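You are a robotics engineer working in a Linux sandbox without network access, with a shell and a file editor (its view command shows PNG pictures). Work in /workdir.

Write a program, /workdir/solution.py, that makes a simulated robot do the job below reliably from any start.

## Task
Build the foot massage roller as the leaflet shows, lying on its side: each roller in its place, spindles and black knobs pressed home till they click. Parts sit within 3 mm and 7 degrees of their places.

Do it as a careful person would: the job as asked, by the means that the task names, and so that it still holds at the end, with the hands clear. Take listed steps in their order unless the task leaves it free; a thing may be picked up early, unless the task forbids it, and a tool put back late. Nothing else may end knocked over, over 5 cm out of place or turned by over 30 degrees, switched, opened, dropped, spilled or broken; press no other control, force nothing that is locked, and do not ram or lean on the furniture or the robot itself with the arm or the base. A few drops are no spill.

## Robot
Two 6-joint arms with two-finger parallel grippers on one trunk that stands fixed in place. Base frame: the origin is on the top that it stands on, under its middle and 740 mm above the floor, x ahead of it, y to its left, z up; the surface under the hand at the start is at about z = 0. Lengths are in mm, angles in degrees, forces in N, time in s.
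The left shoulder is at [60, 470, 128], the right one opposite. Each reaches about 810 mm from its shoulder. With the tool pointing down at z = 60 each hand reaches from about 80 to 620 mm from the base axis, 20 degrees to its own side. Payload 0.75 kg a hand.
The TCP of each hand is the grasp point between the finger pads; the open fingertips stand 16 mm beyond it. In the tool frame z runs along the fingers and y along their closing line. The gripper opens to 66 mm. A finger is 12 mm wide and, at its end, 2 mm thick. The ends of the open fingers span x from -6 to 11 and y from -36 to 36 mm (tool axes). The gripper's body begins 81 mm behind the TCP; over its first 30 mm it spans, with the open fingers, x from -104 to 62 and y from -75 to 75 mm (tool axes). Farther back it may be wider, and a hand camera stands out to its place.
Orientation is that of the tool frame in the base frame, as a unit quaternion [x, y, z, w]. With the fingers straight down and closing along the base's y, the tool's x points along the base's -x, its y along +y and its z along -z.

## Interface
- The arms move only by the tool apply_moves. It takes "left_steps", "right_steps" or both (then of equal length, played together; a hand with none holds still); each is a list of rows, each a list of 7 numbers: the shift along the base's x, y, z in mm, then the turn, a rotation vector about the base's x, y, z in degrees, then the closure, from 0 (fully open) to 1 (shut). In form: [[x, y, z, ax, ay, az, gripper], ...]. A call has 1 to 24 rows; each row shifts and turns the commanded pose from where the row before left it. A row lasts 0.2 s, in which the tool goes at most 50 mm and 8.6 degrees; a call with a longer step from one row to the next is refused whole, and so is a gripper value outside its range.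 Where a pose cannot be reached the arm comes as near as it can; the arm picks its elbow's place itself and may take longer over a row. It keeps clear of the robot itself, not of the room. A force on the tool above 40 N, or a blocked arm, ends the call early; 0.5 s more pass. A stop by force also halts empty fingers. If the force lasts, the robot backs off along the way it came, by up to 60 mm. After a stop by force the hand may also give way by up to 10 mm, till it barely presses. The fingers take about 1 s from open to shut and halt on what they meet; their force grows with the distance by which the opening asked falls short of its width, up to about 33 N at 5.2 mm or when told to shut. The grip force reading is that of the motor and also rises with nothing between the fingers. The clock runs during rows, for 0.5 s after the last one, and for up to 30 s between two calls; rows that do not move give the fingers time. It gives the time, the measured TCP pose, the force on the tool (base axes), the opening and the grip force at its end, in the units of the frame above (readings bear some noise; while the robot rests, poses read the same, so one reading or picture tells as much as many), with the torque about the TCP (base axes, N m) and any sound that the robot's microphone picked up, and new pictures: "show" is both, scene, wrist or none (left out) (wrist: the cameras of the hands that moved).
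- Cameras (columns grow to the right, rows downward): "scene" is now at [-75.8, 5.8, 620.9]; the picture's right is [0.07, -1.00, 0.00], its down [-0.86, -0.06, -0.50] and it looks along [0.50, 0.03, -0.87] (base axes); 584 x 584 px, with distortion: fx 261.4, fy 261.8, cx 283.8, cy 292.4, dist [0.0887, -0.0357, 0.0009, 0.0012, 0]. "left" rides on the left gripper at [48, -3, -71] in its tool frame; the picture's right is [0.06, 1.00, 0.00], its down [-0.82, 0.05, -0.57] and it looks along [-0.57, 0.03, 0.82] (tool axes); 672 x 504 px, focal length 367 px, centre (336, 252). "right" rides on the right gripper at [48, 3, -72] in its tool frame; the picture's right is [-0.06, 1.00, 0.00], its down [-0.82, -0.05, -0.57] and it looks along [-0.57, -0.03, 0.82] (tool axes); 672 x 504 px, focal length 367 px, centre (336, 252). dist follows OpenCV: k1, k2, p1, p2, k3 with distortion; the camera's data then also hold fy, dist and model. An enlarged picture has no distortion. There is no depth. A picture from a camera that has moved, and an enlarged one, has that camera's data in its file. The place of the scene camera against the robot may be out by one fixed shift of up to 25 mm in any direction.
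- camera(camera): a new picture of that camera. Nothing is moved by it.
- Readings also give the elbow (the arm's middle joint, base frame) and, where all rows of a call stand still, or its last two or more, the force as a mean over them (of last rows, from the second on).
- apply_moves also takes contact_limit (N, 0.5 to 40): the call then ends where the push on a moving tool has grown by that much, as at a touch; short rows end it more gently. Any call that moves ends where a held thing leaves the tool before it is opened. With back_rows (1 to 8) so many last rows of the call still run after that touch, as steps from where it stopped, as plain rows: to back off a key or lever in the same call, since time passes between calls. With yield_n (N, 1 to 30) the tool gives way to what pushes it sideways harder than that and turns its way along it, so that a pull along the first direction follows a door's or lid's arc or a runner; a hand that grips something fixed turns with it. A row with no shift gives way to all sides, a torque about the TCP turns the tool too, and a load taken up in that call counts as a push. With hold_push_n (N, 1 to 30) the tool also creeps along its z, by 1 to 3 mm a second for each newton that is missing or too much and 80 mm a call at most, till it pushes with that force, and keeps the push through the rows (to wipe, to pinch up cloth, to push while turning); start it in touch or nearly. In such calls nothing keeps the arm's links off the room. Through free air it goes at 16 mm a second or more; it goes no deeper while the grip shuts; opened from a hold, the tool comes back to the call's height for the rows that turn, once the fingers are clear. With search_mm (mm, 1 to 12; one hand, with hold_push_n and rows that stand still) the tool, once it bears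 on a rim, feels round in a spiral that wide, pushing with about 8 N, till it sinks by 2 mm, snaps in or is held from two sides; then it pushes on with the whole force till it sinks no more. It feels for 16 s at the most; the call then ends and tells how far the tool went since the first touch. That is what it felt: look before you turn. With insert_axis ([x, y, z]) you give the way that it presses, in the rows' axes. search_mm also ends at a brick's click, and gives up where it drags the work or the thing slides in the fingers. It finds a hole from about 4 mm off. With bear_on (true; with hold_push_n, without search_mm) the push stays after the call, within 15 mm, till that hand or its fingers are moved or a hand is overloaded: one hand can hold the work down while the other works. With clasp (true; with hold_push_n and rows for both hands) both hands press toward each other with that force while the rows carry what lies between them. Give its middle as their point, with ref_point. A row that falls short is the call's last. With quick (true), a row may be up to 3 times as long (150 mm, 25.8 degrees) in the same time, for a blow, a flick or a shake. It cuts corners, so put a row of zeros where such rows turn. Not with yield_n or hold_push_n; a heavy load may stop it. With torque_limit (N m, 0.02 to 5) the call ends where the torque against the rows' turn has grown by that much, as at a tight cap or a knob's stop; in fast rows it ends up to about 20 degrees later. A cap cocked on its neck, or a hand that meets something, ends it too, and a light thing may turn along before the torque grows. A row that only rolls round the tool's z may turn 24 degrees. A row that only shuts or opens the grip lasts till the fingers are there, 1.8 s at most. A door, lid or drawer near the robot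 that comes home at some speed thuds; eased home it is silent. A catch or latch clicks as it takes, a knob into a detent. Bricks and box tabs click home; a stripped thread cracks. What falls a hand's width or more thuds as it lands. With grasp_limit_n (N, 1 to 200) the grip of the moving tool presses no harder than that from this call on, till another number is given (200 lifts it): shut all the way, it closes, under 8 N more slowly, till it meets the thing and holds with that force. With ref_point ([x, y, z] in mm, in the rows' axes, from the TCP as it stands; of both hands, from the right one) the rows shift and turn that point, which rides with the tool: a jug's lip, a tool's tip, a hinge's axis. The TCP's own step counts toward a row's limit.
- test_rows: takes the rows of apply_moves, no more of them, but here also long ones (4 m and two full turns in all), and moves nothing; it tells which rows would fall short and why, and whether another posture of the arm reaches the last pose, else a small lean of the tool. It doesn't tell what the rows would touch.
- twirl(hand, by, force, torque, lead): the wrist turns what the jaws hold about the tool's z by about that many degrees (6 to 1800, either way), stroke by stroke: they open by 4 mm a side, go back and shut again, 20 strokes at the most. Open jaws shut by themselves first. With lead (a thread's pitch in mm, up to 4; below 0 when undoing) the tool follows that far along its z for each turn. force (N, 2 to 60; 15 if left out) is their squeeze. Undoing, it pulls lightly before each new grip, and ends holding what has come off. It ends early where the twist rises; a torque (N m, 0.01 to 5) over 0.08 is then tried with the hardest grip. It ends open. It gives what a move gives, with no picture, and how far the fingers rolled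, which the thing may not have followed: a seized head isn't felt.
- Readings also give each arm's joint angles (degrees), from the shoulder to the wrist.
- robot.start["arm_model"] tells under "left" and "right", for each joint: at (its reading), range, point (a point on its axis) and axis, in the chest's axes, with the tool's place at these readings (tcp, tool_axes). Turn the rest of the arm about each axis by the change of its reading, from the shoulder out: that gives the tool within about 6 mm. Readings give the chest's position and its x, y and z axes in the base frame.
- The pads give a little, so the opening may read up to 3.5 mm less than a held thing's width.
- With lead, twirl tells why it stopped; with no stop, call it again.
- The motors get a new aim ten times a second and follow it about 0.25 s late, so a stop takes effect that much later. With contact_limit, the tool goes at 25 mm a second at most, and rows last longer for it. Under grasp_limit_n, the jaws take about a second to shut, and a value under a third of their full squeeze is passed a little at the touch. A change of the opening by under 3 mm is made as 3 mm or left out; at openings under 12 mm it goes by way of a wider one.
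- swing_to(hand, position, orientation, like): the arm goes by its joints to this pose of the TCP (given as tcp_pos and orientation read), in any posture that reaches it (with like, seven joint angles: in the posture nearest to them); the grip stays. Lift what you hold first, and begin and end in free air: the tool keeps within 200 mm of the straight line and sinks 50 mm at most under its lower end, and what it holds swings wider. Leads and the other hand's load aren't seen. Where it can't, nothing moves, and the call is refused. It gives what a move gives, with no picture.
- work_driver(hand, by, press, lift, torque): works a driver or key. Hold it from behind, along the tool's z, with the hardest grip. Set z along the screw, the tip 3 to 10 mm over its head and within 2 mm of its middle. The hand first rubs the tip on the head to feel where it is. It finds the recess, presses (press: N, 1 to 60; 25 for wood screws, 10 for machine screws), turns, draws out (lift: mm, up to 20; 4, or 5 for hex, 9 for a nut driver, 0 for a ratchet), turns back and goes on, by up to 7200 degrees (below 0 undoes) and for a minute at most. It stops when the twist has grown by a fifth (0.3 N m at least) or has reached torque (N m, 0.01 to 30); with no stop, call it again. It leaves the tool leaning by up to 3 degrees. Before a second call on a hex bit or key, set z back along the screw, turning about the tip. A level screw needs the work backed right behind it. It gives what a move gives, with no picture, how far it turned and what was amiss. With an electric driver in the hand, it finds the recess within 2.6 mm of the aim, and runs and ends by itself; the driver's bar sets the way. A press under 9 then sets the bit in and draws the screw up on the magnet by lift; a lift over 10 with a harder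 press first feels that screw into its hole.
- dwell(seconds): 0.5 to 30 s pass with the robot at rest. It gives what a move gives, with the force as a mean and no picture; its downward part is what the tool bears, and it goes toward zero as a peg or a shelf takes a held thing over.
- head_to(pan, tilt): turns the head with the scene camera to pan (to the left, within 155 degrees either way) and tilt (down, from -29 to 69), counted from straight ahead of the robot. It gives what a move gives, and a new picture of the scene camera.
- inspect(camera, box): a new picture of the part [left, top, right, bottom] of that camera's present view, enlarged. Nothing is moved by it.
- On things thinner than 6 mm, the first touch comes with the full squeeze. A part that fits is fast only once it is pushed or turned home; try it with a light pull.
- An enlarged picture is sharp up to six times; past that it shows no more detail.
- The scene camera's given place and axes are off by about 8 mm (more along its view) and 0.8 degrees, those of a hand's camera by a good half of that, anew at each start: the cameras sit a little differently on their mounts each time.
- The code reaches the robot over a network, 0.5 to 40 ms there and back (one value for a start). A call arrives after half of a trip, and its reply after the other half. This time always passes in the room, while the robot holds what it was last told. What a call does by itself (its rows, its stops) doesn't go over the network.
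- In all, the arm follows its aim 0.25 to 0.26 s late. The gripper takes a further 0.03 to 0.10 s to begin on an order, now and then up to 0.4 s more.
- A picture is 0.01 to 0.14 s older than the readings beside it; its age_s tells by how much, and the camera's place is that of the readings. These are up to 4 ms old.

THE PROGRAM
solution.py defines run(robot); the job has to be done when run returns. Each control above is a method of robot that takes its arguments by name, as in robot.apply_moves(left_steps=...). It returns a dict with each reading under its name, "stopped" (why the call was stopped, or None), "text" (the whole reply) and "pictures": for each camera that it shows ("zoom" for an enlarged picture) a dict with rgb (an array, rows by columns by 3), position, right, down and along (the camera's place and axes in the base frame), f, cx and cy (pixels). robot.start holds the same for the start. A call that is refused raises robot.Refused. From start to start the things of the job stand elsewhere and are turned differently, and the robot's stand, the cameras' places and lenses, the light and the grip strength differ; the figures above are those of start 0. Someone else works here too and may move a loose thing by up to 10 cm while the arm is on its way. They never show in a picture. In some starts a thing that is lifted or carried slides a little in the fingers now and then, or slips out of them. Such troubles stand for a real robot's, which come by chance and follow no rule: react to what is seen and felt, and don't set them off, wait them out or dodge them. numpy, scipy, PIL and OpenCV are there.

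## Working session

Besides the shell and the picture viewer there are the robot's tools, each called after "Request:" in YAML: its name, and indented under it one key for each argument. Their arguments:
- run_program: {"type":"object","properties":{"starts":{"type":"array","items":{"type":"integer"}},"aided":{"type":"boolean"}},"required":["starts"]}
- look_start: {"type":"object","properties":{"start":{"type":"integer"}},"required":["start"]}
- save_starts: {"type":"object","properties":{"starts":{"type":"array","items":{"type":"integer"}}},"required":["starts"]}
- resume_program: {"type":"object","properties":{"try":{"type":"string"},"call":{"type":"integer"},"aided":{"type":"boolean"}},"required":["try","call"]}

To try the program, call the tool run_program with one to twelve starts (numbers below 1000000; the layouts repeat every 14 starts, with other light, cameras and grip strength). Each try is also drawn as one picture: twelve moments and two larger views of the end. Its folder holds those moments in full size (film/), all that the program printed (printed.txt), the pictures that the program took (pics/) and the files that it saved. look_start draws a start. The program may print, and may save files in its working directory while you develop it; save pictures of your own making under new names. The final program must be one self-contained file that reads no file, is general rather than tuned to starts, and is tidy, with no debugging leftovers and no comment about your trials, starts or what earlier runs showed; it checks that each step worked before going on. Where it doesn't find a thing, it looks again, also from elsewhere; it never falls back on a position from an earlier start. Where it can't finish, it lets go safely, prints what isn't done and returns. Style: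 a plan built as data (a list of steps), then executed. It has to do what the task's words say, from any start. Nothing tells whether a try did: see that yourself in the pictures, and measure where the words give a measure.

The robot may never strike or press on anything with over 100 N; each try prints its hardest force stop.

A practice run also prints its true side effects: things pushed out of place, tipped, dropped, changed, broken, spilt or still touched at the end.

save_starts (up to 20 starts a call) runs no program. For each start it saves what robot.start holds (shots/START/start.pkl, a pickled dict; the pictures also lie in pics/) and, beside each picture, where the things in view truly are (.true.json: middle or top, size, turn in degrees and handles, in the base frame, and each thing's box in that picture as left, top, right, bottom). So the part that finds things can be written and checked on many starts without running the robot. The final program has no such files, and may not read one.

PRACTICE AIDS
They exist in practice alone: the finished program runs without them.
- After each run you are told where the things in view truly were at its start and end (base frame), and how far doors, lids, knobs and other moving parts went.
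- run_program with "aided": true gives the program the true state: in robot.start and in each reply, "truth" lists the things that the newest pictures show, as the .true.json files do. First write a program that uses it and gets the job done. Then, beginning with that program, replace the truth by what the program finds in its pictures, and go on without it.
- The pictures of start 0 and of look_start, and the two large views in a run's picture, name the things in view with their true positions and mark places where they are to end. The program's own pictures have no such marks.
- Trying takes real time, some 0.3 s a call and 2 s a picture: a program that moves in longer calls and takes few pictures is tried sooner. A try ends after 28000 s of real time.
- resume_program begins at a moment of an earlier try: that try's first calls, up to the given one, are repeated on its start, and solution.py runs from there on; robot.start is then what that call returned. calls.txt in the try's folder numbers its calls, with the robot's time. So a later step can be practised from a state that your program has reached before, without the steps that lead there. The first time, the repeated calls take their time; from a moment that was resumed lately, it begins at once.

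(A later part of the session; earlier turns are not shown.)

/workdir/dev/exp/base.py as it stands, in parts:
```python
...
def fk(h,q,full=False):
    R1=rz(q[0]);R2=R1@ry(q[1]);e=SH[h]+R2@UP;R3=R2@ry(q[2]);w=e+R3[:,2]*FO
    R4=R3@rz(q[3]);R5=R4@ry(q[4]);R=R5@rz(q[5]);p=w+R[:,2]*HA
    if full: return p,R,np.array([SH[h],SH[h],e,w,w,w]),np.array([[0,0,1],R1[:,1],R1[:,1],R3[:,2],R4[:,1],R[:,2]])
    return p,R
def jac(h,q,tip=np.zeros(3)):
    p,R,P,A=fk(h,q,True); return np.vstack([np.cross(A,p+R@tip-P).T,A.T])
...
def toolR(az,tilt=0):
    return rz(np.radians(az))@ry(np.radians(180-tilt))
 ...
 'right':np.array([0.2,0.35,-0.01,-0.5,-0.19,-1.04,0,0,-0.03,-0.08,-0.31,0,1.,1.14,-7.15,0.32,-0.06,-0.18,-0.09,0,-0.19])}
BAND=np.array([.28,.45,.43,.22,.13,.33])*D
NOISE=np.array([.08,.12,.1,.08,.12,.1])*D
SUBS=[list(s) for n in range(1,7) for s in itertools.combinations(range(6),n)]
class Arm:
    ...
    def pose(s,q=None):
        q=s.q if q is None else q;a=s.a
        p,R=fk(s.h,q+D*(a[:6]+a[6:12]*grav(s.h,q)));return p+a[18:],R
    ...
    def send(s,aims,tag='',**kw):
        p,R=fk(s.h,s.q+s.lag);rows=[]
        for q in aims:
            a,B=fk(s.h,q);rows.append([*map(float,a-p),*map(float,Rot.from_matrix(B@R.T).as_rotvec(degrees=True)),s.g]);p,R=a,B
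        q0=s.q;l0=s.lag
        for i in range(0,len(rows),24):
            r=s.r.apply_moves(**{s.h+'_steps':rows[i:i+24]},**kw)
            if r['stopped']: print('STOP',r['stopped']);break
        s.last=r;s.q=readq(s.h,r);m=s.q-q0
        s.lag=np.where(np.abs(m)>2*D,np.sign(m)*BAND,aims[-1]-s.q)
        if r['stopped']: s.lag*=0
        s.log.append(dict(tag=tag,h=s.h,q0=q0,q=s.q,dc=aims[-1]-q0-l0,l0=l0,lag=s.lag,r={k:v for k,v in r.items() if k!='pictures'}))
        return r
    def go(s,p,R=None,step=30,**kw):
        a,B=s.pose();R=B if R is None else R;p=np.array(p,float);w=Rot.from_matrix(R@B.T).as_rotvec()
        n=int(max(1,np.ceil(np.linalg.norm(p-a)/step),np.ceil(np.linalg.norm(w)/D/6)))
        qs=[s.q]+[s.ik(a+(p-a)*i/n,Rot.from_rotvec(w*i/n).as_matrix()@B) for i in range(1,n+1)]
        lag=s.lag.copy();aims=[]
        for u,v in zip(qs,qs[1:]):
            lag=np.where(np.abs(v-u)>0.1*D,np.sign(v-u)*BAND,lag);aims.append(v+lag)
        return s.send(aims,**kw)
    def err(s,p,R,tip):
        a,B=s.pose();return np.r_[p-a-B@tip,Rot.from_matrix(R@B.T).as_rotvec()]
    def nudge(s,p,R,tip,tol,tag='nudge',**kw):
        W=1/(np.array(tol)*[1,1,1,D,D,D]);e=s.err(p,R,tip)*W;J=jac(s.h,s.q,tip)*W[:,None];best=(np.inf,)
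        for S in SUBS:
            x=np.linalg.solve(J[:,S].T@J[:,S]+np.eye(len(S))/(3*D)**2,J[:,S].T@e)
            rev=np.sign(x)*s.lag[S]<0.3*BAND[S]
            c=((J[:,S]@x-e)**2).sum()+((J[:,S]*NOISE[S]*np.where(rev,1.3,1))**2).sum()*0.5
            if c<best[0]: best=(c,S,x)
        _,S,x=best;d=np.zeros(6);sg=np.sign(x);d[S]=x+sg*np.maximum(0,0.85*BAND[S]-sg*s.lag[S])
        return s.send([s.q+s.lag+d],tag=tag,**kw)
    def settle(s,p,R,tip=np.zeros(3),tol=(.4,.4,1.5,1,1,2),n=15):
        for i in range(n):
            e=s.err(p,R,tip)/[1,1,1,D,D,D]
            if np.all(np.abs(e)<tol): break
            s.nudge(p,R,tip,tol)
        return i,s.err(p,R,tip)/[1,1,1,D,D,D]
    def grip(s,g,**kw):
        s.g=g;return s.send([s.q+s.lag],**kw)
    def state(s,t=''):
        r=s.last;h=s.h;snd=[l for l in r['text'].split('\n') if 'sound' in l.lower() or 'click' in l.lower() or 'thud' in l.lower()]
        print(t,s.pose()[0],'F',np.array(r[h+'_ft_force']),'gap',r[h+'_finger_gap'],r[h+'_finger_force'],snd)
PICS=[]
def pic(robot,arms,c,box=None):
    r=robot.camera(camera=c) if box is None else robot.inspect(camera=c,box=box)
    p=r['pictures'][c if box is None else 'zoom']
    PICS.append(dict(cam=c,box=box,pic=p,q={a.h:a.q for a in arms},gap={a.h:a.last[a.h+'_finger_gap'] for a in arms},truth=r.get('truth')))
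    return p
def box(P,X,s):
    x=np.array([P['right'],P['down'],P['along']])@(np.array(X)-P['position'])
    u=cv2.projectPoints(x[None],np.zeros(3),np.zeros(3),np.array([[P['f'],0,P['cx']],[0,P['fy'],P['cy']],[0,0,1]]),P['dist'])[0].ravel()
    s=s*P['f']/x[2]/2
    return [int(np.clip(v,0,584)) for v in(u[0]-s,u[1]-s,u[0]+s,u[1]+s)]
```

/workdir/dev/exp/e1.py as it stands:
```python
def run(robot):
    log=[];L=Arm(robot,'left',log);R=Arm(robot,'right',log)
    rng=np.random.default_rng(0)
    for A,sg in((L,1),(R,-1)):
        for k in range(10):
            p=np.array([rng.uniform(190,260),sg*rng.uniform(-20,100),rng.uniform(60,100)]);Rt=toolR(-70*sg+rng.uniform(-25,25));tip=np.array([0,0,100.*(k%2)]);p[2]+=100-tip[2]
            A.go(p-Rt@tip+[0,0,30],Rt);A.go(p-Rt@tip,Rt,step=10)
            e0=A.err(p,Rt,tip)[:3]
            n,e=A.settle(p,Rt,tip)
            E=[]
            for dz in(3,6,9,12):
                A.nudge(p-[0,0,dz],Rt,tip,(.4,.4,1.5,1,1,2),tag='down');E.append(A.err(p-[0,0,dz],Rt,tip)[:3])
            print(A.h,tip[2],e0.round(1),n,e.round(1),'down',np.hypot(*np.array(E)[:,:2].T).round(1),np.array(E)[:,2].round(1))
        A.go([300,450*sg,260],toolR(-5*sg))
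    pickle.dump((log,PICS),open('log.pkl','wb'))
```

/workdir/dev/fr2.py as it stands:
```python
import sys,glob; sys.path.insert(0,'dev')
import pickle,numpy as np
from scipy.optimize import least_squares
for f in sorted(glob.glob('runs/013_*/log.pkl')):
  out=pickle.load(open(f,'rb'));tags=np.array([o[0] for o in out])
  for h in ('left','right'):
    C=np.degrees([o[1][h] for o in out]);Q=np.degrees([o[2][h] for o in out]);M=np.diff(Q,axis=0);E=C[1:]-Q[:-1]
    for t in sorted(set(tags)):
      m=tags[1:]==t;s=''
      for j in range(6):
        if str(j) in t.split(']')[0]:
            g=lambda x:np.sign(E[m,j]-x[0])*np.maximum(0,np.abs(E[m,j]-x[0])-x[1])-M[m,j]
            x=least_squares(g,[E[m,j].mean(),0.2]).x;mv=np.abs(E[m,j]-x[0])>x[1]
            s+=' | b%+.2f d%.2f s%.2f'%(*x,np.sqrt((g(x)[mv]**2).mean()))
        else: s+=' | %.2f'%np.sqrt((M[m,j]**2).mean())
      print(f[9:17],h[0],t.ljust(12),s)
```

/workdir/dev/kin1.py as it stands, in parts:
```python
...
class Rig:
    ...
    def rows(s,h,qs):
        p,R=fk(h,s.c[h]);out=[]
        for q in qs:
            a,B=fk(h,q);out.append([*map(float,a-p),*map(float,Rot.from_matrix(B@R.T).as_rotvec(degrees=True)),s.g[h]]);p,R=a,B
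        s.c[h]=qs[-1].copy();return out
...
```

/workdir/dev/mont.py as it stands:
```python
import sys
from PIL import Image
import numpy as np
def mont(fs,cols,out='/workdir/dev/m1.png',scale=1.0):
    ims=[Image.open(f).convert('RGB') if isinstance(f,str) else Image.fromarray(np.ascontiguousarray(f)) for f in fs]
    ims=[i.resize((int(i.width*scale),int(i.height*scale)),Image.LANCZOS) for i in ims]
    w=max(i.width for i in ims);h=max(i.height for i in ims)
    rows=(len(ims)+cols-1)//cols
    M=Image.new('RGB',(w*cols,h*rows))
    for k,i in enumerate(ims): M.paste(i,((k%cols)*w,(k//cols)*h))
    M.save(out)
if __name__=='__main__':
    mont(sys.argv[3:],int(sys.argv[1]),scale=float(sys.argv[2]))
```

```bash
cd /workdir && python3 dev/fr2.py
```

```text
start14/ l [1, 2]1       | 0.03 | b+0.29 d0.61 s0.10 | b-0.20 d0.41 s0.16 | 0.11 | 0.16 | 0.05
start14/ l [1, 2]20      | 0.03 | b-0.71 d0.68 s0.19 | b+1.26 d0.42 s0.49 | 0.14 | 0.25 | 0.07
start14/ l [1, 2]5       | 0.02 | b+0.08 d0.63 s0.15 | b-0.09 d0.37 s0.16 | 0.07 | 0.21 | 0.04
start14/ l [3, 4, 5]1    | 0.03 | 0.02 | 0.03 | b+1.30 d0.13 s0.13 | b+0.12 d0.07 s0.18 | b-0.35 d0.25 s0.18
start14/ l [3, 4, 5]20   | 0.05 | 0.06 | 0.10 | b+0.83 d0.24 s0.27 | b+0.43 d0.19 s0.23 | b+0.25 d0.30 s0.29
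start14/ l [3, 4, 5]5    | 0.03 | 0.02 | 0.05 | b+1.30 d0.17 s0.14 | b+0.24 d0.18 s0.15 | b-0.19 d0.20 s0.22
start14/ r [1, 2]1       | 0.02 | b-0.11 d0.57 s0.13 | b+0.97 d0.41 s0.16 | 0.06 | 0.17 | 0.03
start14/ r [1, 2]20      | 0.03 | b-0.27 d0.65 s0.30 | b+1.28 d0.46 s0.38 | 0.09 | 0.24 | 0.07
start14/ r [1, 2]5       | 0.02 | b-0.30 d0.62 s0.14 | b+1.31 d0.37 s0.17 | 0.08 | 0.20 | 0.05
start14/ r [3, 4, 5]1    | 0.03 | 0.02 | 0.03 | b-0.51 d0.16 s0.12 | b-0.11 d0.14 s0.20 | b-0.16 d0.25 s0.18
start14/ r [3, 4, 5]20   | 0.06 | 0.03 | 0.07 | b-0.73 d0.18 s0.15 | b-0.73 d0.18 s0.17 | b-0.38 d0.39 s0.26
start14/ r [3, 4, 5]5    | 0.02 | 0.03 | 0.04 | b-0.57 d0.14 s0.14 | b-0.18 d0.13 s0.17 | b-0.20 d0.22 s0.15
```

```bash
cd /workdir
python3 - <<'E'
s=open('/workdir/dev/exp/base.py').read()
s=s.replace("BAND=np.array([.28,.45,.43,.22,.13,.33])*D","BAND=np.array([.37,.62,.43,.14,.15,.28])*D\nGAIN=np.array([.5,.55,.6,.35,.35,.45])")
s=s.replace("NOISE=np.array([.08,.12,.1,.08,.12,.1])*D","NOISE=np.array([.1,.14,.16,.11,.08,.18])*D")
s=s.replace("        q0=s.q;l0=s.lag\n","        q0=s.q;l0=s.lag;rows.append([0]*6+[s.g])\n")
s=s.replace("        s.lag=np.where(np.abs(m)>2*D,np.sign(m)*BAND,aims[-1]-s.q)\n","""        qe=q0.copy()
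        for a in aims: qe=np.clip(qe,a-BAND,a+BAND)
        s.miss=s.q-qe
        s.lag=aims[-1]-s.q+(np.where(np.abs(m).max()>3*D,0.8,GAIN))*s.miss
""")
s=s.replace("d[S]=x+sg*np.maximum(0,0.85*BAND[S]-sg*s.lag[S])","d[S]=x+sg*BAND[S]-s.lag[S]")
s=s.replace("d=np.zeros(6);sg=np.sign(x)","d=np.clip(s.lag,-0.6*BAND,0.6*BAND)-s.lag;sg=np.sign(x)")
s=s.replace("np.where(rev,1.3,1))**2).sum()*0.5","np.where(rev,1.2,1))**2).sum()")
open('/workdir/dev/exp/base.py','w').write(s)
E
cat dev/exp/base.py dev/exp/e1.py > solution.py
```

```text
(no output)
```

Request:
run_program:
  starts: [5]

```text
start 5: the program ran to its end; ended at 230 s after 214 calls; force stops 0; side effects: none; picture: runs/014_start5/film.png
truly, at the start (base frame, mm): dark cheek middle [225.0, -6.0, 8.0], turned -79.0 degrees; pale cheek middle [102.0, -75.0, 7.0], turned -87.0 degrees; ball roller middle [196.0, 312.0, 18.0], turned -117.0 degrees; ribbed roller middle [43.0, 124.0, 18.0], turned -71.0 degrees; ball roller middle [194.0, 214.0, 18.0], turned -95.0 degrees; ribbed roller middle [194.0, -163.0, 18.0], turned -81.0 degrees; studded roller middle [21.0, 246.0, 18.0], turned -104.0 degrees; ribbed roller middle [126.0, 188.0, 18.0], turned -75.0 degrees; spool roller middle [29.0, -111.0, 27.0], turned -79.0 degrees; spool roller middle [222.0, -355.0, 27.0], turned -114.0 degrees; studded roller middle [57.0, -229.0, 18.0], turned -99.0 degrees; ball roller middle [187.0, -238.0, 18.0], turned -80.0 degrees; studded roller middle [205.0, -296.0, 18.0], turned -72.0 degrees; wooden spindle middle [330.0, 307.0, 78.0], turned -105.0 degrees; end knob middle [253.0, -191.0, 10.0], turned -76.0 degrees; wooden spindle middle [318.0, 265.0, 78.0], turned -105.0 degrees
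truly, at the end (base frame, mm): dark cheek middle [225.0, -6.0, 8.0], turned -79.0 degrees; pale cheek middle [102.0, -75.0, 7.0], turned -87.0 degrees; ball roller middle [196.0, 312.0, 18.0], turned -117.0 degrees; ribbed roller middle [43.0, 124.0, 18.0], turned -71.0 degrees; ball roller middle [194.0, 214.0, 18.0], turned -95.0 degrees; ribbed roller middle [194.0, -163.0, 18.0], turned -81.0 degrees; studded roller middle [21.0, 246.0, 18.0], turned -104.0 degrees; ribbed roller middle [126.0, 188.0, 18.0], turned -75.0 degrees; spool roller middle [29.0, -111.0, 27.0], turned -79.0 degrees; spool roller middle [222.0, -355.0, 27.0], turned -114.0 degrees; studded roller middle [57.0, -229.0, 18.0], turned -99.0 degrees; ball roller middle [187.0, -238.0, 18.0], turned -80.0 degrees; studded roller middle [205.0, -296.0, 18.0], turned -72.0 degrees; wooden spindle middle [330.0, 307.0, 78.0], turned -105.0 degrees; end knob middle [253.0, -191.0, 10.0], turned -76.0 degrees; wooden spindle middle [318.0, 265.0, 78.0], turned -105.0 degrees
left 0.0 [-1.8  0.4  2.5] 6 [-0.  -0.1  0.5  0.2  0.1 -0.1] down [0.3 0.2 0.5 0.6] [-2.3 -4.2 -0.5 -0.6]
left 100.0 [-1.4  0.7 -2.7] 5 [ 0.1  0.4  0.1 -0.  -0.1 -0.1] down [1.3 0.6 0.5 2.4] [-0.5 -0.9 -1.   0.7]
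left 0.0 [ 1.   1.2 -0.3] 2 [-0.3 -0.3  0.1 -0.2  0.  -0.1] down [0.9 1.1 0.6 1. ] [-0.6  0.3  0.2 -0.8]
left 100.0 [-0.1 -0.9  3.8] 3 [ 0.3 -0.3 -0.6  0.4  0.1  0.2] down [3.5 1.9 0.6 0.7] [-3.7 -4.  -1.2 -0.9]
left 0.0 [ 0.1 -1.6 -0.2] 7 [ 0.1  0.3  0.4  0.7 -0.1  0.1] down [0.6 0.8 0.4 0.6] [-2.2  0.1 -0.5 -0.6]
left 100.0 [ 0.5 -0.1  1.7] 1 [ 0.2 -0.1  0.3 -0.3  0.4 -0. ] down [0.8 0.5 0.6 0.9] [-1.  -0.2  0.3 -2.2]
left 0.0 [-0.4  0.7 -0.4] 2 [-0.2  0.3 -0.5  0.2  0.1 -0.2] down [0.4 1.4 0.7 1.3] [-2.5 -1.8 -0.4 -0.4]
left 100.0 [ 0.5 -0.2 -0.3] 1 [-0.3 -0.3 -0.3  0.   0.   0.4] down [1.6 0.9 0.3 1.5] [-1.1  0.6  0.1 -2.2]
left 0.0 [ 3.   0.7 -0.3] 2 [ 0.  -0.2 -0.2  0.1  0.6  0.1] down [0.2 0.6 0.4 0.4] [-2.1 -1.   1.4 -1.2]
left 100.0 [-1.9 -0.4 -0.3] 14 [ 0.2 -0.1 -0.7  0.3 -0.4 -0.2] down [0.5 2.3 2.  0.7] [-0.8 -0.1  1.1 -0.5]
right 0.0 [0.2 0.2 1. ] 0 [ 0.2  0.2  1.   0.4  0.  -0.3] down [0.9 1.1 0.6 0.4] [-1.5 -1.7 -0.2 -0.2]
right 100.0 [ 1.5  1.4 -0.5] 3 [ 0.1 -0.3  0.  -0.4  0.4  0.2] down [0.3 1.  0.8 0.6] [-1.1 -1.5 -0.2  0.4]
right 0.0 [-1.5 -1.  -1. ] 2 [ 0.3 -0.2 -0.4 -0.2 -0.5  0.1] down [0.6 0.6 1.1 0.4] [-0.5  0.4  0.7  0.1]
right 100.0 [-2.3 -0.2  2.7] 9 [-0.2 -0.3 -1.  -0.1 -0.2 -0.2] down [0.3 0.3 1.2 0.6] [-2.1  1.5 -1.2  0.5]
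right 0.0 [-0.4  0.8 -0.7] 12 [-0.3  0.   0.7 -0.7 -0.  -0. ] down [0.4 0.6 0.3 0.8] [-1.1 -1.8 -0.5  1. ]
right 100.0 [ 2.2 -1.   1.1] 8 [ 0.3  0.4 -0.5 -0.   0.1  0.2] down [1.5 1.7 0.4 0.8] [-0.5 -3.1 -0.   0.7]
right 0.0 [-0.8  0.2 -1.4] 1 [-0.3 -0.2 -1.2 -0.1 -0.1 -0.2] down [0.2 0.1 0.1 0.5] [-0.6 -1.9 -1.2 -0.3]
right 100.0 [-0.8 -0.9  2.3] 2 [-0.2  0.1 -0.   0.   0.1  0.3] down [0.8 1.1 1.2 0.7] [-0.1  0.4 -2.2 -3.3]
right 0.0 [-0.7  2.  -0.9] 9 [-0.1  0.1 -0.1 -0.4 -0.3 -0.1] down [1.1 0.6 0.7 0.3] [-0.6  0.3 -0.2 -1.2]
right 100.0 [-1.2  0.1 -1. ] 2 [-0.3  0.2  0.3 -0.1  0.  -0. ] down [0.5 0.3 1.  0.3] [ 0.2  0.3 -2.5 -0.1]
```

```bash
cd /workdir && cat > dev/exp/e3.py <<'E'
HOLES=np.array([[213.93,68.44,16],[228.29,20.22,16],[237.74,-28.9,16],[242.22,-78.93,16]])
def run(robot):
    log=[];L=Arm(robot,'left',log);R=Arm(robot,'right',log);AS=(L,R)
    P=robot.head_to(pan=0,tilt=64)['pictures']['scene']
    S=[np.array([329.7,307.2])+44*k*np.array([-0.259,-0.966]) for k in range(4)]
    for k,col,z in((3,1,115),(2,0,100)):
        Rt=toolR(-105);s=S[k]
        L.g=0.3;L.go([*s,200],Rt);L.settle(np.r_[s,175],Rt,tol=(1,1,3,1,1,2));pic(robot,AS,'left')
        L.go([*s,z],step=15);print(L.settle(np.r_[s,z],Rt));pic(robot,AS,'left')
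        L.grip(1);L.state('grip');pic(robot,AS,'left')
        p,B=L.pose();tip=B.T@(np.r_[s,6]-p);ax=B.T@[0,0,-1];print('tip',tip,ax)
        for dz in (15,30,45): L.go(p+[0,0,dz],B,step=8);L.state('up')
        L.go(p+[0,0,160],B);pic(robot,AS,'left')
        H=HOLES[col];Rt=toolR(-79)
        L.go([260,130,p[2]+160],Rt);L.go(H+[0,0,60]-Rt@tip,Rt);L.go(H+[0,0,8]-Rt@tip,Rt,step=15)
        print(L.settle(H+[0,0,3],Rt,tip));pic(robot,AS,'left');pic(robot,AS,'scene',box(P,H+[0,0,50],220))
        for dz in range(2,34,3):
            p,B=L.pose();J=jac('left',L.q,tip)
            d=np.zeros(6);d[[1,2,4]]=np.linalg.lstsq(J[:,[1,2,4]]*np.array([1,1,1,200,200,200])[:,None],[0,0,-3,0,0,0],rcond=None)[0]
            if dz==2: d[[1,2,4]]+=(np.sign(d)*BAND-L.lag)[[1,2,4]]
            r=L.send([L.q+L.lag+d]);L.state('down %d '%dz+str(L.err(H,Rt,tip)[:3]))
            if r['stopped'] or 'click' in r['text']: print(r['text']);break
        pic(robot,AS,'left');pic(robot,AS,'scene',box(P,H+[0,0,50],220))
        L.lag=L.lag; L.settle(*L.pose(),n=0) if 0 else None
        L.grip(0.3);L.state('open');p,B=L.pose();L.go([*p[:2],230],B,step=15);pic(robot,AS,'scene',box(P,H+[0,0,50],220))
        L.go([280,160,260])
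    pickle.dump((log,PICS),open('log.pkl','wb'))
E
sed -i '/L.lag=L.lag/d' dev/exp/e3.py; cat dev/exp/base.py dev/exp/e3.py > solution.py
```

```text
(no output)
```

Request:
run_program:
  starts: [5]

```text
start 5: the program ran to its end; ended at 81 s after 81 calls; force stops 0; side effects: none; picture: runs/015_start5/film.png
truly, at the start (base frame, mm): dark cheek middle [225.0, -6.0, 8.0], turned -79.0 degrees; pale cheek middle [102.0, -75.0, 7.0], turned -87.0 degrees; ball roller middle [196.0, 312.0, 18.0], turned -117.0 degrees; ribbed roller middle [43.0, 124.0, 18.0], turned -71.0 degrees; ball roller middle [194.0, 214.0, 18.0], turned -95.0 degrees; ribbed roller middle [194.0, -163.0, 18.0], turned -81.0 degrees; studded roller middle [21.0, 246.0, 18.0], turned -104.0 degrees; ribbed roller middle [126.0, 188.0, 18.0], turned -75.0 degrees; spool roller middle [29.0, -111.0, 27.0], turned -79.0 degrees; spool roller middle [222.0, -355.0, 27.0], turned -114.0 degrees; studded roller middle [57.0, -229.0, 18.0], turned -99.0 degrees; ball roller middle [187.0, -238.0, 18.0], turned -80.0 degrees; studded roller middle [205.0, -296.0, 18.0], turned -72.0 degrees; wooden spindle middle [330.0, 307.0, 78.0], turned -105.0 degrees; end knob middle [253.0, -191.0, 10.0], turned -76.0 degrees; wooden spindle middle [318.0, 265.0, 78.0], turned -105.0 degrees
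truly, at the end (base frame, mm): dark cheek middle [224.0, -4.0, 8.0], turned -79.0 degrees; pale cheek middle [102.0, -75.0, 7.0], turned -87.0 degrees; ball roller middle [196.0, 312.0, 18.0], turned -117.0 degrees; ribbed roller middle [43.0, 124.0, 18.0], turned -71.0 degrees; ball roller middle [194.0, 214.0, 18.0], turned -95.0 degrees; ribbed roller middle [194.0, -163.0, 18.0], turned -81.0 degrees; studded roller middle [21.0, 246.0, 18.0], turned -104.0 degrees; ribbed roller middle [126.0, 188.0, 18.0], turned -75.0 degrees; spool roller middle [29.0, -111.0, 27.0], turned -79.0 degrees; spool roller middle [222.0, -355.0, 27.0], turned -114.0 degrees; studded roller middle [57.0, -229.0, 18.0], turned -99.0 degrees; ball roller middle [187.0, -238.0, 18.0], turned -80.0 degrees; studded roller middle [205.0, -296.0, 18.0], turned -72.0 degrees; wooden spindle middle [330.0, 308.0, 78.0], turned -105.0 degrees; end knob middle [253.0, -191.0, 10.0], turned -76.0 degrees; wooden spindle middle [318.0, 265.0, 78.0], turned -105.0 degrees
4 159.66] F [-0.9 -0.6 -5.9] gap 8.6 27.1 []
(2, array([-0.24, -0.13, -0.14, -0.24,  0.34, -0.06]))
down 2 [0.02 0.14 0.35] [227.11  19.14 123.95] F [ 0.5 -0.2  3.9] gap 8.6 26.9 []
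down 5 [ 0.21 -0.6   4.02] [226.99  19.75 120.27] F [-0.9  1.9  3.3] gap 8.6 26.7 []
down 8 [ 0.11 -0.39  6.02] [227.1   19.49 118.27] F [ 0.5 -1.8  3.8] gap 8.6 27.2 []
down 11 [-0.01 -0.54  8.98] [227.17  19.72 115.31] F [ 0.9 -1.6  3.3] gap 8.6 27.2 []
down 14 [-0.1   0.03 10.67] [227.2   19.4  113.62] F [ 1.1 -2.7  6.6] gap 8.6 27.0 []
down 17 [-0.82  1.82 10.96] [227.63  18.32 113.34] F [ 2.1 -8.1 10. ] gap 8.6 26.9 []
down 20 [-1.25  3.6  11.08] [227.83  17.17 113.21] F [ 3.6 -8.1 12.1] gap 8.6 26.9 []
down 23 [-1.89  5.45 12.14] [228.31  16.06 112.14] F [ 3.3 -9.2 13.7] gap 8.6 27.0 []
down 26 [-1.84  5.92 14.08] [228.14  16.17 110.19] F [ 2.6 -8.4 14.1] gap 8.6 27.0 []
down 29 [-1.88  5.81 15.59] [228.14  16.44 108.68] F [ 2.4 -7.5 14.6] gap 8.6 27.3 []
down 32 [-2.23  6.52 18.13] [228.32  16.1  106.12] F [ 1.9 -5.2 14.9] gap 8.6 27.1 []
open [228.35  15.83 106.47] F [ 0.8 -2.   0.4] gap 46.5 0.3 []
(4, array([-0.08,  0.27,  0.05,  0.05,  0.29, -0.04]))
grip [306.91 221.9   99.83] F [0.  0.2 2. ] gap 8.6 27.0 []
tip [ 0.21 -0.52 93.83] [-0. -0.  1.]
up [306.11 222.38 114.39] F [ 0.8  0.5 -5.9] gap 8.6 27.0 []
up [306.81 221.77 130.14] F [-0.2 -0.1 -5.1] gap 8.6 26.9 []
up [308.1  221.56 144.36] F [ 0.3 -0.3 -5.3] gap 8.6 26.4 []
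(2, array([ 0.  ,  0.  ,  0.23, -0.3 ,  0.08, -0.03]))
down 2 [ 0.85 -0.77 -0.06] [213.64  68.56 109.89] F [ 0.8 -2.3  3. ] gap 8.6 26.7 []
down 5 [ 0.67 -0.48  3.26] [213.83  68.31 106.57] F [ 0.  -2.2  3.9] gap 8.6 27.0 []
down 8 [ 1.09 -1.01  6.64] [213.44  68.83 103.19] F [ 0.7 -2.1  4.7] gap 8.6 27.1 []
down 11 [ 1.1  -1.31  9.46] [213.4   69.11 100.37] F [ 0.5 -1.   2.8] gap 8.6 27.1 []
down 14 [ 0.84 -0.37 10.66] [213.65  68.43  99.17] F [ 1.6 -3.5  7.3] gap 8.6 26.6 []
down 17 [ 0.23  1.97 11.31] [213.98  66.85  98.52] F [ 1.6 -6.3 11.4] gap 8.6 27.0 []
down 20 [-0.46  3.99 11.52] [214.45  65.51  98.31] F [ 2.8 -5.6 13.2] gap 8.6 26.6 []
down 23 [-0.81  5.81 12.21] [214.67  64.35  97.61] F [ 2.5 -4.2 13.4] gap 8.6 27.1 []
down 26 [-0.71  6.17 14.07] [214.49  64.29  95.74] F [ 2.  -5.6 14.6] gap 8.6 27.1 []
down 29 [-0.83  6.51 15.66] [214.59  63.99  94.15] F [ 0.5 -1.8 15.7] gap 8.6 26.9 []
down 32 [-1.02  6.4  18.7 ] [214.76  64.18  91.11] F [ 0.7 -2.8 16. ] gap 8.6 26.8 []
open [214.79  64.17  91.36] F [ 1.1 -1.8  0.1] gap 46.5 0.2 []
```

```bash
cd /workdir && head -12 runs/015_start5/printed.txt && python3 - <<'E'
import sys,pickle; sys.path.insert(0,'dev')
from mont import mont
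log,pics=pickle.load(open('runs/015_start5/log.pkl','rb'))
mont([p['pic']['rgb'] for p in pics[:9]],3,scale=0.8)
print(set(k for l in log for k in l['r']))
E
```

```text
(2, array([ 0.34, -0.04,  0.61,  0.3 ,  0.  , -0.03]))
grip [294.97 180.03 114.3 ] F [ 1.1 -0.4  1.7] gap 8.6 27.2 []
tip [  0.23   0.63 108.3 ] [0. 0. 1.]
up [294.88 179.79 128.48] F [ 1.   0.6 -5.7] gap 8.6 27.2 []
up [293.99 180.83 143.73] F [-0.8  0.8 -5.7] gap 8.6 27.3 []
up [294.4  178.94 159.66] F [-0.9 -0.6 -5.9] gap 8.6 27.1 []
(2, array([-0.24, -0.13, -0.14, -0.24,  0.34, -0.06]))
down 2 [0.02 0.14 0.35] [227.11  19.14 123.95] F [ 0.5 -0.2  3.9] gap 8.6 26.9 []
down 5 [ 0.21 -0.6   4.02] [226.99  19.75 120.27] F [-0.9  1.9  3.3] gap 8.6 26.7 []
down 8 [ 0.11 -0.39  6.02] [227.1   19.49 118.27] F [ 0.5 -1.8  3.8] gap 8.6 27.2 []
down 11 [-0.01 -0.54  8.98] [227.17  19.72 115.31] F [ 0.9 -1.6  3.3] gap 8.6 27.2 []
down 14 [-0.1   0.03 10.67] [227.2   19.4  113.62] F [ 1.1 -2.7  6.6] gap 8.6 27.0 []
{'left_joint angles', 'right_finger_force', 'left_orientation', 'left_tcp_pos', 'right_elbow', 'left hand out of reach, approached as far as the arm can', 'left_elbow', 'chest position', 'right_joint angles', 'right_moment', 'left_finger_gap', 'right_finger_gap', 'chest axes', 'right_mean force', 'stopped', 'right_orientation', 'text', 'right_tcp_pos', "left joints allow a turn about the tool's z of", 'left_mean force', 'head pan, tilt', 'left_finger_force', 'left_moment', 'right_ft_force', 'left_ft_force', 'time_s'}
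```

View /workdir/dev/m1.png

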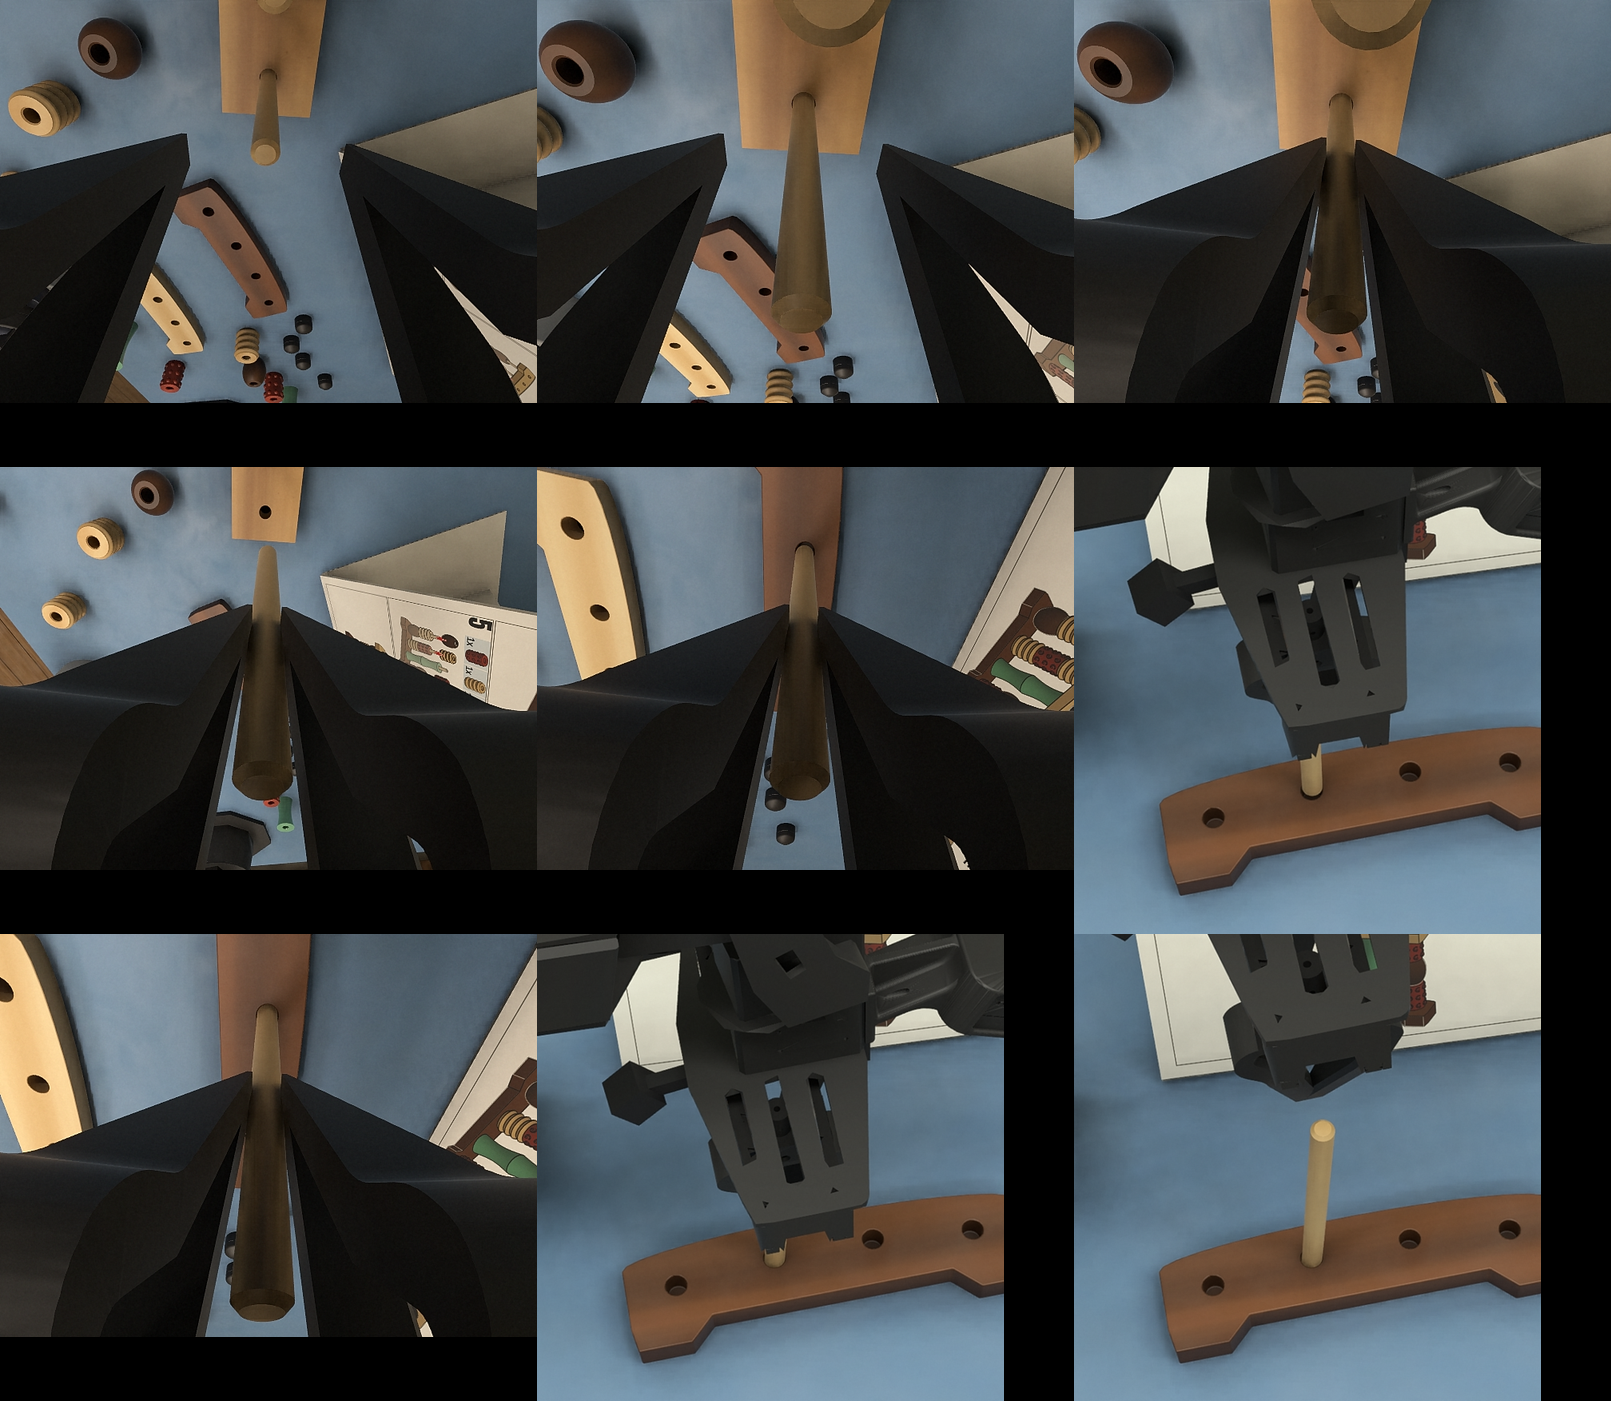

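```bash
cd /workdir && python3 - <<'E'
exec(open('dev/exp/base.py').read())
for f in ('runs/014_start5/log.pkl','runs/015_start5/log.pkl'):
  log,pics=pickle.load(open(f,'rb'))
  for h in('left','right'):
    X=[];Y=[];prev=None
    for l in log:
        if l['h']!=h: continue
        J=jac(h,l['q']);tau=J[:3].T@l['r'][h+'_ft_force']/1000+J[3:].T@l['r'][h+'_moment']
        if prev is not None and np.abs(l['dc']).max()<3*D: X.append((l['dc']-(l['q']-l['q0']))/D);Y.append(tau-prev)
        prev=tau
    if not X: continue
    X=np.array(X);Y=np.array(Y)
    print(h,[(round(-(X[:,j]@Y[:,j])/(X[:,j]@X[:,j]),3),round(-(Y[:,j]@Y[:,j])/(X[:,j]@Y[:,j]),3)) for j in range(6)])
for i,l in enumerate(log):
    for k in l['r']:
        if 'reach' in k: print(i,k,l['r'][k],fk('left',l['q'])[0],l['q']/D,l['miss']/D if 'miss' in l else '')
for l in log[22:34]:
    J=jac('left',l['q']);tau=J[:3].T@l['r']['left_ft_force']/1000+J[3:].T@l['r']['left_moment'];print((l['dc']-(l['q']-l['q0']))/D,tau)
E
```

```text
left [(np.float64(1.288), np.float64(42.834)), (np.float64(0.878), np.float64(2.932)), (np.float64(2.352), np.float64(30.515)), (np.float64(0.182), np.float64(6.478)), (np.float64(0.918), np.float64(20.08)), (np.float64(0.258), np.float64(0.814))]
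right [(np.float64(0.501), np.float64(90.822)), (np.float64(1.076), np.float64(4.151)), (np.float64(2.599), np.float64(72.588)), (np.float64(0.316), np.float64(4.639)), (np.float64(2.169), np.float64(12.373)), (np.float64(0.219), np.float64(0.927))]
left [(np.float64(0.289), np.float64(62.758)), (np.float64(1.419), np.float64(68.018)), (np.float64(2.64), np.float64(25.428)), (np.float64(-0.009), np.float64(-129.142)), (np.float64(0.864), np.float64(11.767)), (np.float64(0.091), np.float64(2.708))]
27 left hand out of reach, approached as far as the arm can row 1 (row 1: the arm can't take that pose from this posture; short by 0.0 mm and 3.0 degrees) [229.82  18.03 106.03] [-69.52  26.19  76.33   0.27  76.3    9.46] 
[ 0.02  0.13  0.34  0.01 -0.12  0.01] [ 0.28 -5.79 -5.67  0.13 -1.6  -0.03]
[-0.03  0.12  0.18  0.05  0.1  -0.01] [ 0.01 -6.62 -6.43  0.03 -1.82 -0.08]
[-0.01  0.29 -0.28  0.05  0.29 -0.  ] [-0.24 -6.85 -6.36 -0.04 -1.68 -0.01]
[-0.01  0.17  0.    0.01 -0.09 -0.  ] [-0.17 -7.11 -6.31 -0.03 -1.53 -0.02]
[ 0.    0.09 -0.07 -0.02  0.19  0.  ] [-0.01 -7.23 -5.8   0.07 -1.08 -0.01]
[ 0.    0.04  0.01  0.02  0.06 -0.  ] [ 0.02 -0.12 -0.57  0.05 -0.31  0.  ]
[ 0.03  1.69 -6.23  0.01  4.51  0.07] [ 0.62  1.38  4.11  0.22  2.94 -0.04]
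[ 0.02 -1.3   1.99  0.48 -0.78  0.32] [-0.25 -0.23 -3.49 -0.17 -2.59 -0.13]
[-0.97  0.11  0.02  1.09 -0.42 -1.3 ] [-0.38  0.03 -3.11 -0.35 -2.02 -0.11]
[-0.57  1.06  0.25 -0.09 -0.44 -0.51] [ 0.29 -1.2  -1.39  0.18 -0.13  0.1 ]
[ 0.19 -0.2  -0.34 -0.1   0.24  0.09] [ 0.41 -0.62 -1.24  0.26 -0.37  0.13]
[ 0.14  0.74 -0.31 -0.    0.2   0.22] [ 0.8  -1.19 -1.2   0.49 -0.07  0.08]
```

```bash
cd /workdir && python3 - <<'E'
exec(open('dev/exp/base.py').read())
log,pics=pickle.load(open('runs/015_start5/log.pkl','rb'))
cum=np.zeros(6)
for i,l in enumerate(log[15:30],15):
    J=jac('left',l['q']);tau=J[:3].T@l['r']['left_ft_force']/1000+J[3:].T@l['r']['left_moment'];cum+=(l['dc']-(l['q']-l['q0']))/D
    print(i,l['r']['time_s'],'dc',(l['dc']/D)[[1,2,4]],'mv',((l['q']-l['q0'])/D)[[1,2,4]],'cum',cum[[1,2,4]],'tau',tau[[1,2,4]],l['r']['left_tcp_pos'],'pitch %.2f'%(l['q'][[1,2,4]].sum()/D))
for i in(26,27,28): print([x for x in log[i]['r']['text'].split('\n') if not x.startswith(('right','chest','head'))])
E
sed -n 30,40p runs/015_start5/calls.txt | cut -c1-300
```

```text
15 24.2 dc [0.1  0.   0.02] mv [ 0.14  0.05 -0.03] cum [-0.04 -0.05  0.05] tau [-1.45 -0.44  0.4 ] [228.8, 21.7, 127.0] pitch 180.70
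16 25.2 dc [ 0.07  0.64 -0.6 ] mv [ 0.24  0.28 -0.44] cum [-0.21  0.3  -0.11] tau [-1.84 -1.21 -0.03] [228.6, 21.3, 123.5] pitch 180.78
17 26.1 dc [ 0.1   0.42 -0.52] mv [ 0.05  0.63 -0.61] cum [-0.16  0.09 -0.02] tau [-1.54 -0.41  0.46] [228.5, 21.9, 119.8] pitch 180.85
18 27.0 dc [ 0.11  0.41 -0.51] mv [ 0.15  0.14 -0.26] cum [-0.2   0.36 -0.27] tau [-1.72 -1.46 -0.24] [228.6, 21.7, 117.9] pitch 180.88
19 28.0 dc [ 0.11  0.4  -0.51] mv [ 0.03  0.53 -0.61] cum [-0.12  0.23 -0.17] tau [-1.49 -1.31 -0.24] [228.7, 21.9, 114.9] pitch 180.82
20 28.9 dc [ 0.12  0.39 -0.51] mv [ 0.04  0.27 -0.43] cum [-0.05  0.36 -0.25] tau [-2.98 -2.45 -0.34] [228.7, 21.5, 113.2] pitch 180.69
21 29.8 dc [ 0.12  0.39 -0.51] mv [-0.04  0.13 -0.49] cum [ 0.12  0.62 -0.27] tau [-4.77 -4.92 -1.5 ] [229.1, 20.5, 112.9] pitch 180.29
22 30.8 dc [ 0.12  0.39 -0.51] mv [-0.01  0.05 -0.39] cum [ 0.25  0.96 -0.39] tau [-5.79 -5.67 -1.6 ] [229.3, 19.3, 112.8] pitch 179.93
23 31.7 dc [ 0.12  0.39 -0.51] mv [ 0.    0.2  -0.61] cum [ 0.36  1.15 -0.28] tau [-6.62 -6.43 -1.82] [229.8, 18.2, 111.7] pitch 179.53
24 32.6 dc [ 0.12  0.38 -0.51] mv [-0.17  0.66 -0.8 ] cum [0.66 0.87 0.01] tau [-6.85 -6.36 -1.68] [229.6, 18.3, 109.7] pitch 179.22
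25 33.5 dc [ 0.13  0.38 -0.5 ] mv [-0.05  0.37 -0.41] cum [ 0.83  0.87 -0.08] tau [-7.11 -6.31 -1.53] [229.6, 18.6, 108.2] pitch 179.14
26 34.5 dc [ 0.13  0.37 -0.5 ] mv [ 0.04  0.44 -0.69] cum [0.92 0.8  0.11] tau [-7.23 -5.8  -1.08] [229.8, 18.2, 105.6] pitch 178.92
27 36.9 dc [0. 0. 0.] mv [-0.04 -0.01 -0.06] cum [0.96 0.81 0.17] tau [-0.12 -0.57 -0.31] [229.8, 18.0, 106.0] pitch 178.82
28 39.4 dc [ -0.38 -24.08  23.66] mv [ -2.07 -17.84  19.15] cum [ 2.65 -5.42  4.68] tau [1.38 4.11 2.94] [229.0, 19.4, 216.3] pitch 178.05
29 41.4 dc [-22.86  23.98  -1.68] mv [-21.56  21.99  -0.9 ] cum [ 1.36 -3.43  3.9 ] tau [-0.23 -3.49 -2.59] [280.9, 162.0, 261.8] pitch 177.58
['time_s: 34.5', 'left_tcp_pos: [229.8, 18.2, 105.6]', 'left_orientation: [0.636, 0.772, -0.002, 0.009]', 'left_ft_force: [1.9, -5.2, 14.9]', 'left_moment: [0.1, -0.03, 0.01]', 'left_finger_gap: 8.6', 'left_finger_force: 27.1', 'left_joint angles: [69.5, 26.2, 0.0, 76.3, -0.3, 76.4, -9.5]', 'left_elbow: [125.0, 296.0, 371.0]', "left joints allow a turn about the tool's z of: [160.0, -180.0]"]
['time_s: 36.9', 'left_tcp_pos: [229.8, 18.0, 106.0]', 'left_orientation: [0.636, 0.772, -0.003, 0.01]', 'left_ft_force: [0.8, -2.0, 0.4]', 'left_mean force: [0.74, -1.58, 0.4]', 'left_moment: [0.13, 0.0, 0.0]', 'left_finger_gap: 46.5', 'left_finger_force: 0.3', 'left_joint angles: [69.5, 26.2, 0.0, 76.3, -0.3, 76.3, -9.5]', 'left_elbow: [125.0, 296.0, 371.0]', "left hand out of reach, approached as far as the arm can: row 1 (row 1: the arm can't take that pose from this posture; short by 0.0 mm and 3.0 degrees)", "left joints allow a turn about the tool's z of: [160.0, -180.0]"]
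['time_s: 39.4', 'left_tcp_pos: [229.0, 19.4, 216.3]', 'left_orientation: [0.636, 0.771, -0.007, 0.016]', 'left_ft_force: [-4.2, 14.6, -5.9]', 'left_moment: [-0.12, -0.03, 0.04]', 'left_finger_gap: 46.5', 'left_finger_force: 0.1', 'left_joint angles: [69.5, 24.1, 0.0, 58.5, -0.3, 95.5, -9.5]', 'left_elbow: [122.0, 304.0, 377.9]', "left joints allow a turn about the tool's z of: [160.0, -180.0]"]
30 30.8 s apply_moves
31 31.7 s apply_moves
32 32.6 s apply_moves
33 33.5 s apply_moves
34 34.5 s apply_moves
35 34.5 s camera
36 34.5 s inspect
37 36.9 s apply_moves
38 39.4 s apply_moves
39 39.4 s inspect
40 41.4 s apply_moves
```

```bash
cd /workdir && cat > dev/exp/e3.py <<'E'
HOLES=np.array([[213.93,68.44,16],[228.29,20.22,16],[237.74,-28.9,16],[242.22,-78.93,16]])
K=np.array([4,5,5,1,1,1.])/D
def goto(A,p,R,**kw):
    A.go(p,R,**kw)
    if np.linalg.norm(A.pose()[0]-p)>5: A.go(p,R)
def sink(A,H,Rt,tip,z0,z1,st=3):
    z=z0
    while z>z1:
        z=max(z1,z-st);A.nudge(H+[0,0,z],Rt,tip,(.5,.5,1,1,1,2));A.state('sink %.0f '%z+str(A.err(H,Rt,tip)[:3]))
def press(A,top,Rt):
    tip=np.array([3.2,0,16])
    A.g=1;goto(A,top+[0,0,25]-Rt@tip,Rt);A.grip(1);A.go(top+[0,0,6]-Rt@tip,Rt);print(A.settle(top+[0,0,3],Rt,tip));sink(A,top,Rt,tip,3,-1,4)
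    lag=A.lag.copy();aim=A.q+A.lag;a0=aim.copy()
    for F in range(4,44,4):
        J=jac(A.h,A.q,tip);d=J[:3].T@[0,0,-4]/1000/K
        A.lag=aim-A.q;aim=aim+d;r=A.send([aim]);A.state('press %d '%F+str(A.err(top,Rt,tip)[:3]))
        if r['stopped'] or 'click' in r['text']: print([(k,v) for k,v in r.items() if 'click' in str(v)and k!='text' or 'click' in k]);break
    A.lag=aim-A.q;A.send([a0]);A.lag=lag;A.state('ease')
    goto(A,top+[0,0,35]-Rt@tip,Rt)
def run(robot):
    log=[];L=Arm(robot,'left',log);R=Arm(robot,'right',log);AS=(L,R)
    P=robot.head_to(pan=0,tilt=64)['pictures']['scene']
    S=[np.array([329.7,307.2])+44*k*np.array([-0.259,-0.966]) for k in range(4)]
    for k,col,t in((3,3,15),(2,2,8),(1,1,0),(0,0,0)):
        z=125;Rt=toolR(-105,t);s=S[k]
        L.g=0.4;goto(L,[*s,200],Rt);L.settle(np.r_[s,175],Rt,tol=(1,1,3,1,1,2))
        L.go([*s,z],Rt,step=15);L.settle(np.r_[s,z],Rt)
        L.grip(1);p,B=L.pose();tip=B.T@(np.r_[s,6]-p)
        L.go(p+[0,0,55],B,step=8);L.go(p+[0,0,55]+[-50,15,0],B);pic(robot,AS,'left')
        H=HOLES[col];Rt=toolR(-75,t)
        L.go([260,130,p[2]+55],Rt);goto(L,H+[0,0,45]-Rt@tip,Rt);L.go(H+[0,0,8]-Rt@tip,Rt,step=15)
        print('COL',col,L.settle(H+[0,0,2.5],Rt,tip));pic(robot,AS,'left')
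        sink(L,H,Rt,tip,2.5,-10,4.2)
        L.grip(0.6);L.state('open');p,B=L.pose();goto(L,[*p[:2],185],B,step=15)
        press(L,H+[0,0,133.5],toolR(-75,t+5 if t else 0));pic(robot,AS,'scene',box(P,H+[0,0,50],220))
        L.go([280,160,230],toolR(-75))
    pic(robot,AS,'scene',box(P,[230,0,80],300))
    pickle.dump((log,PICS),open('log.pkl','wb'))
E
cat dev/exp/base.py dev/exp/e3.py > solution.py
```

```text
(no output)
```

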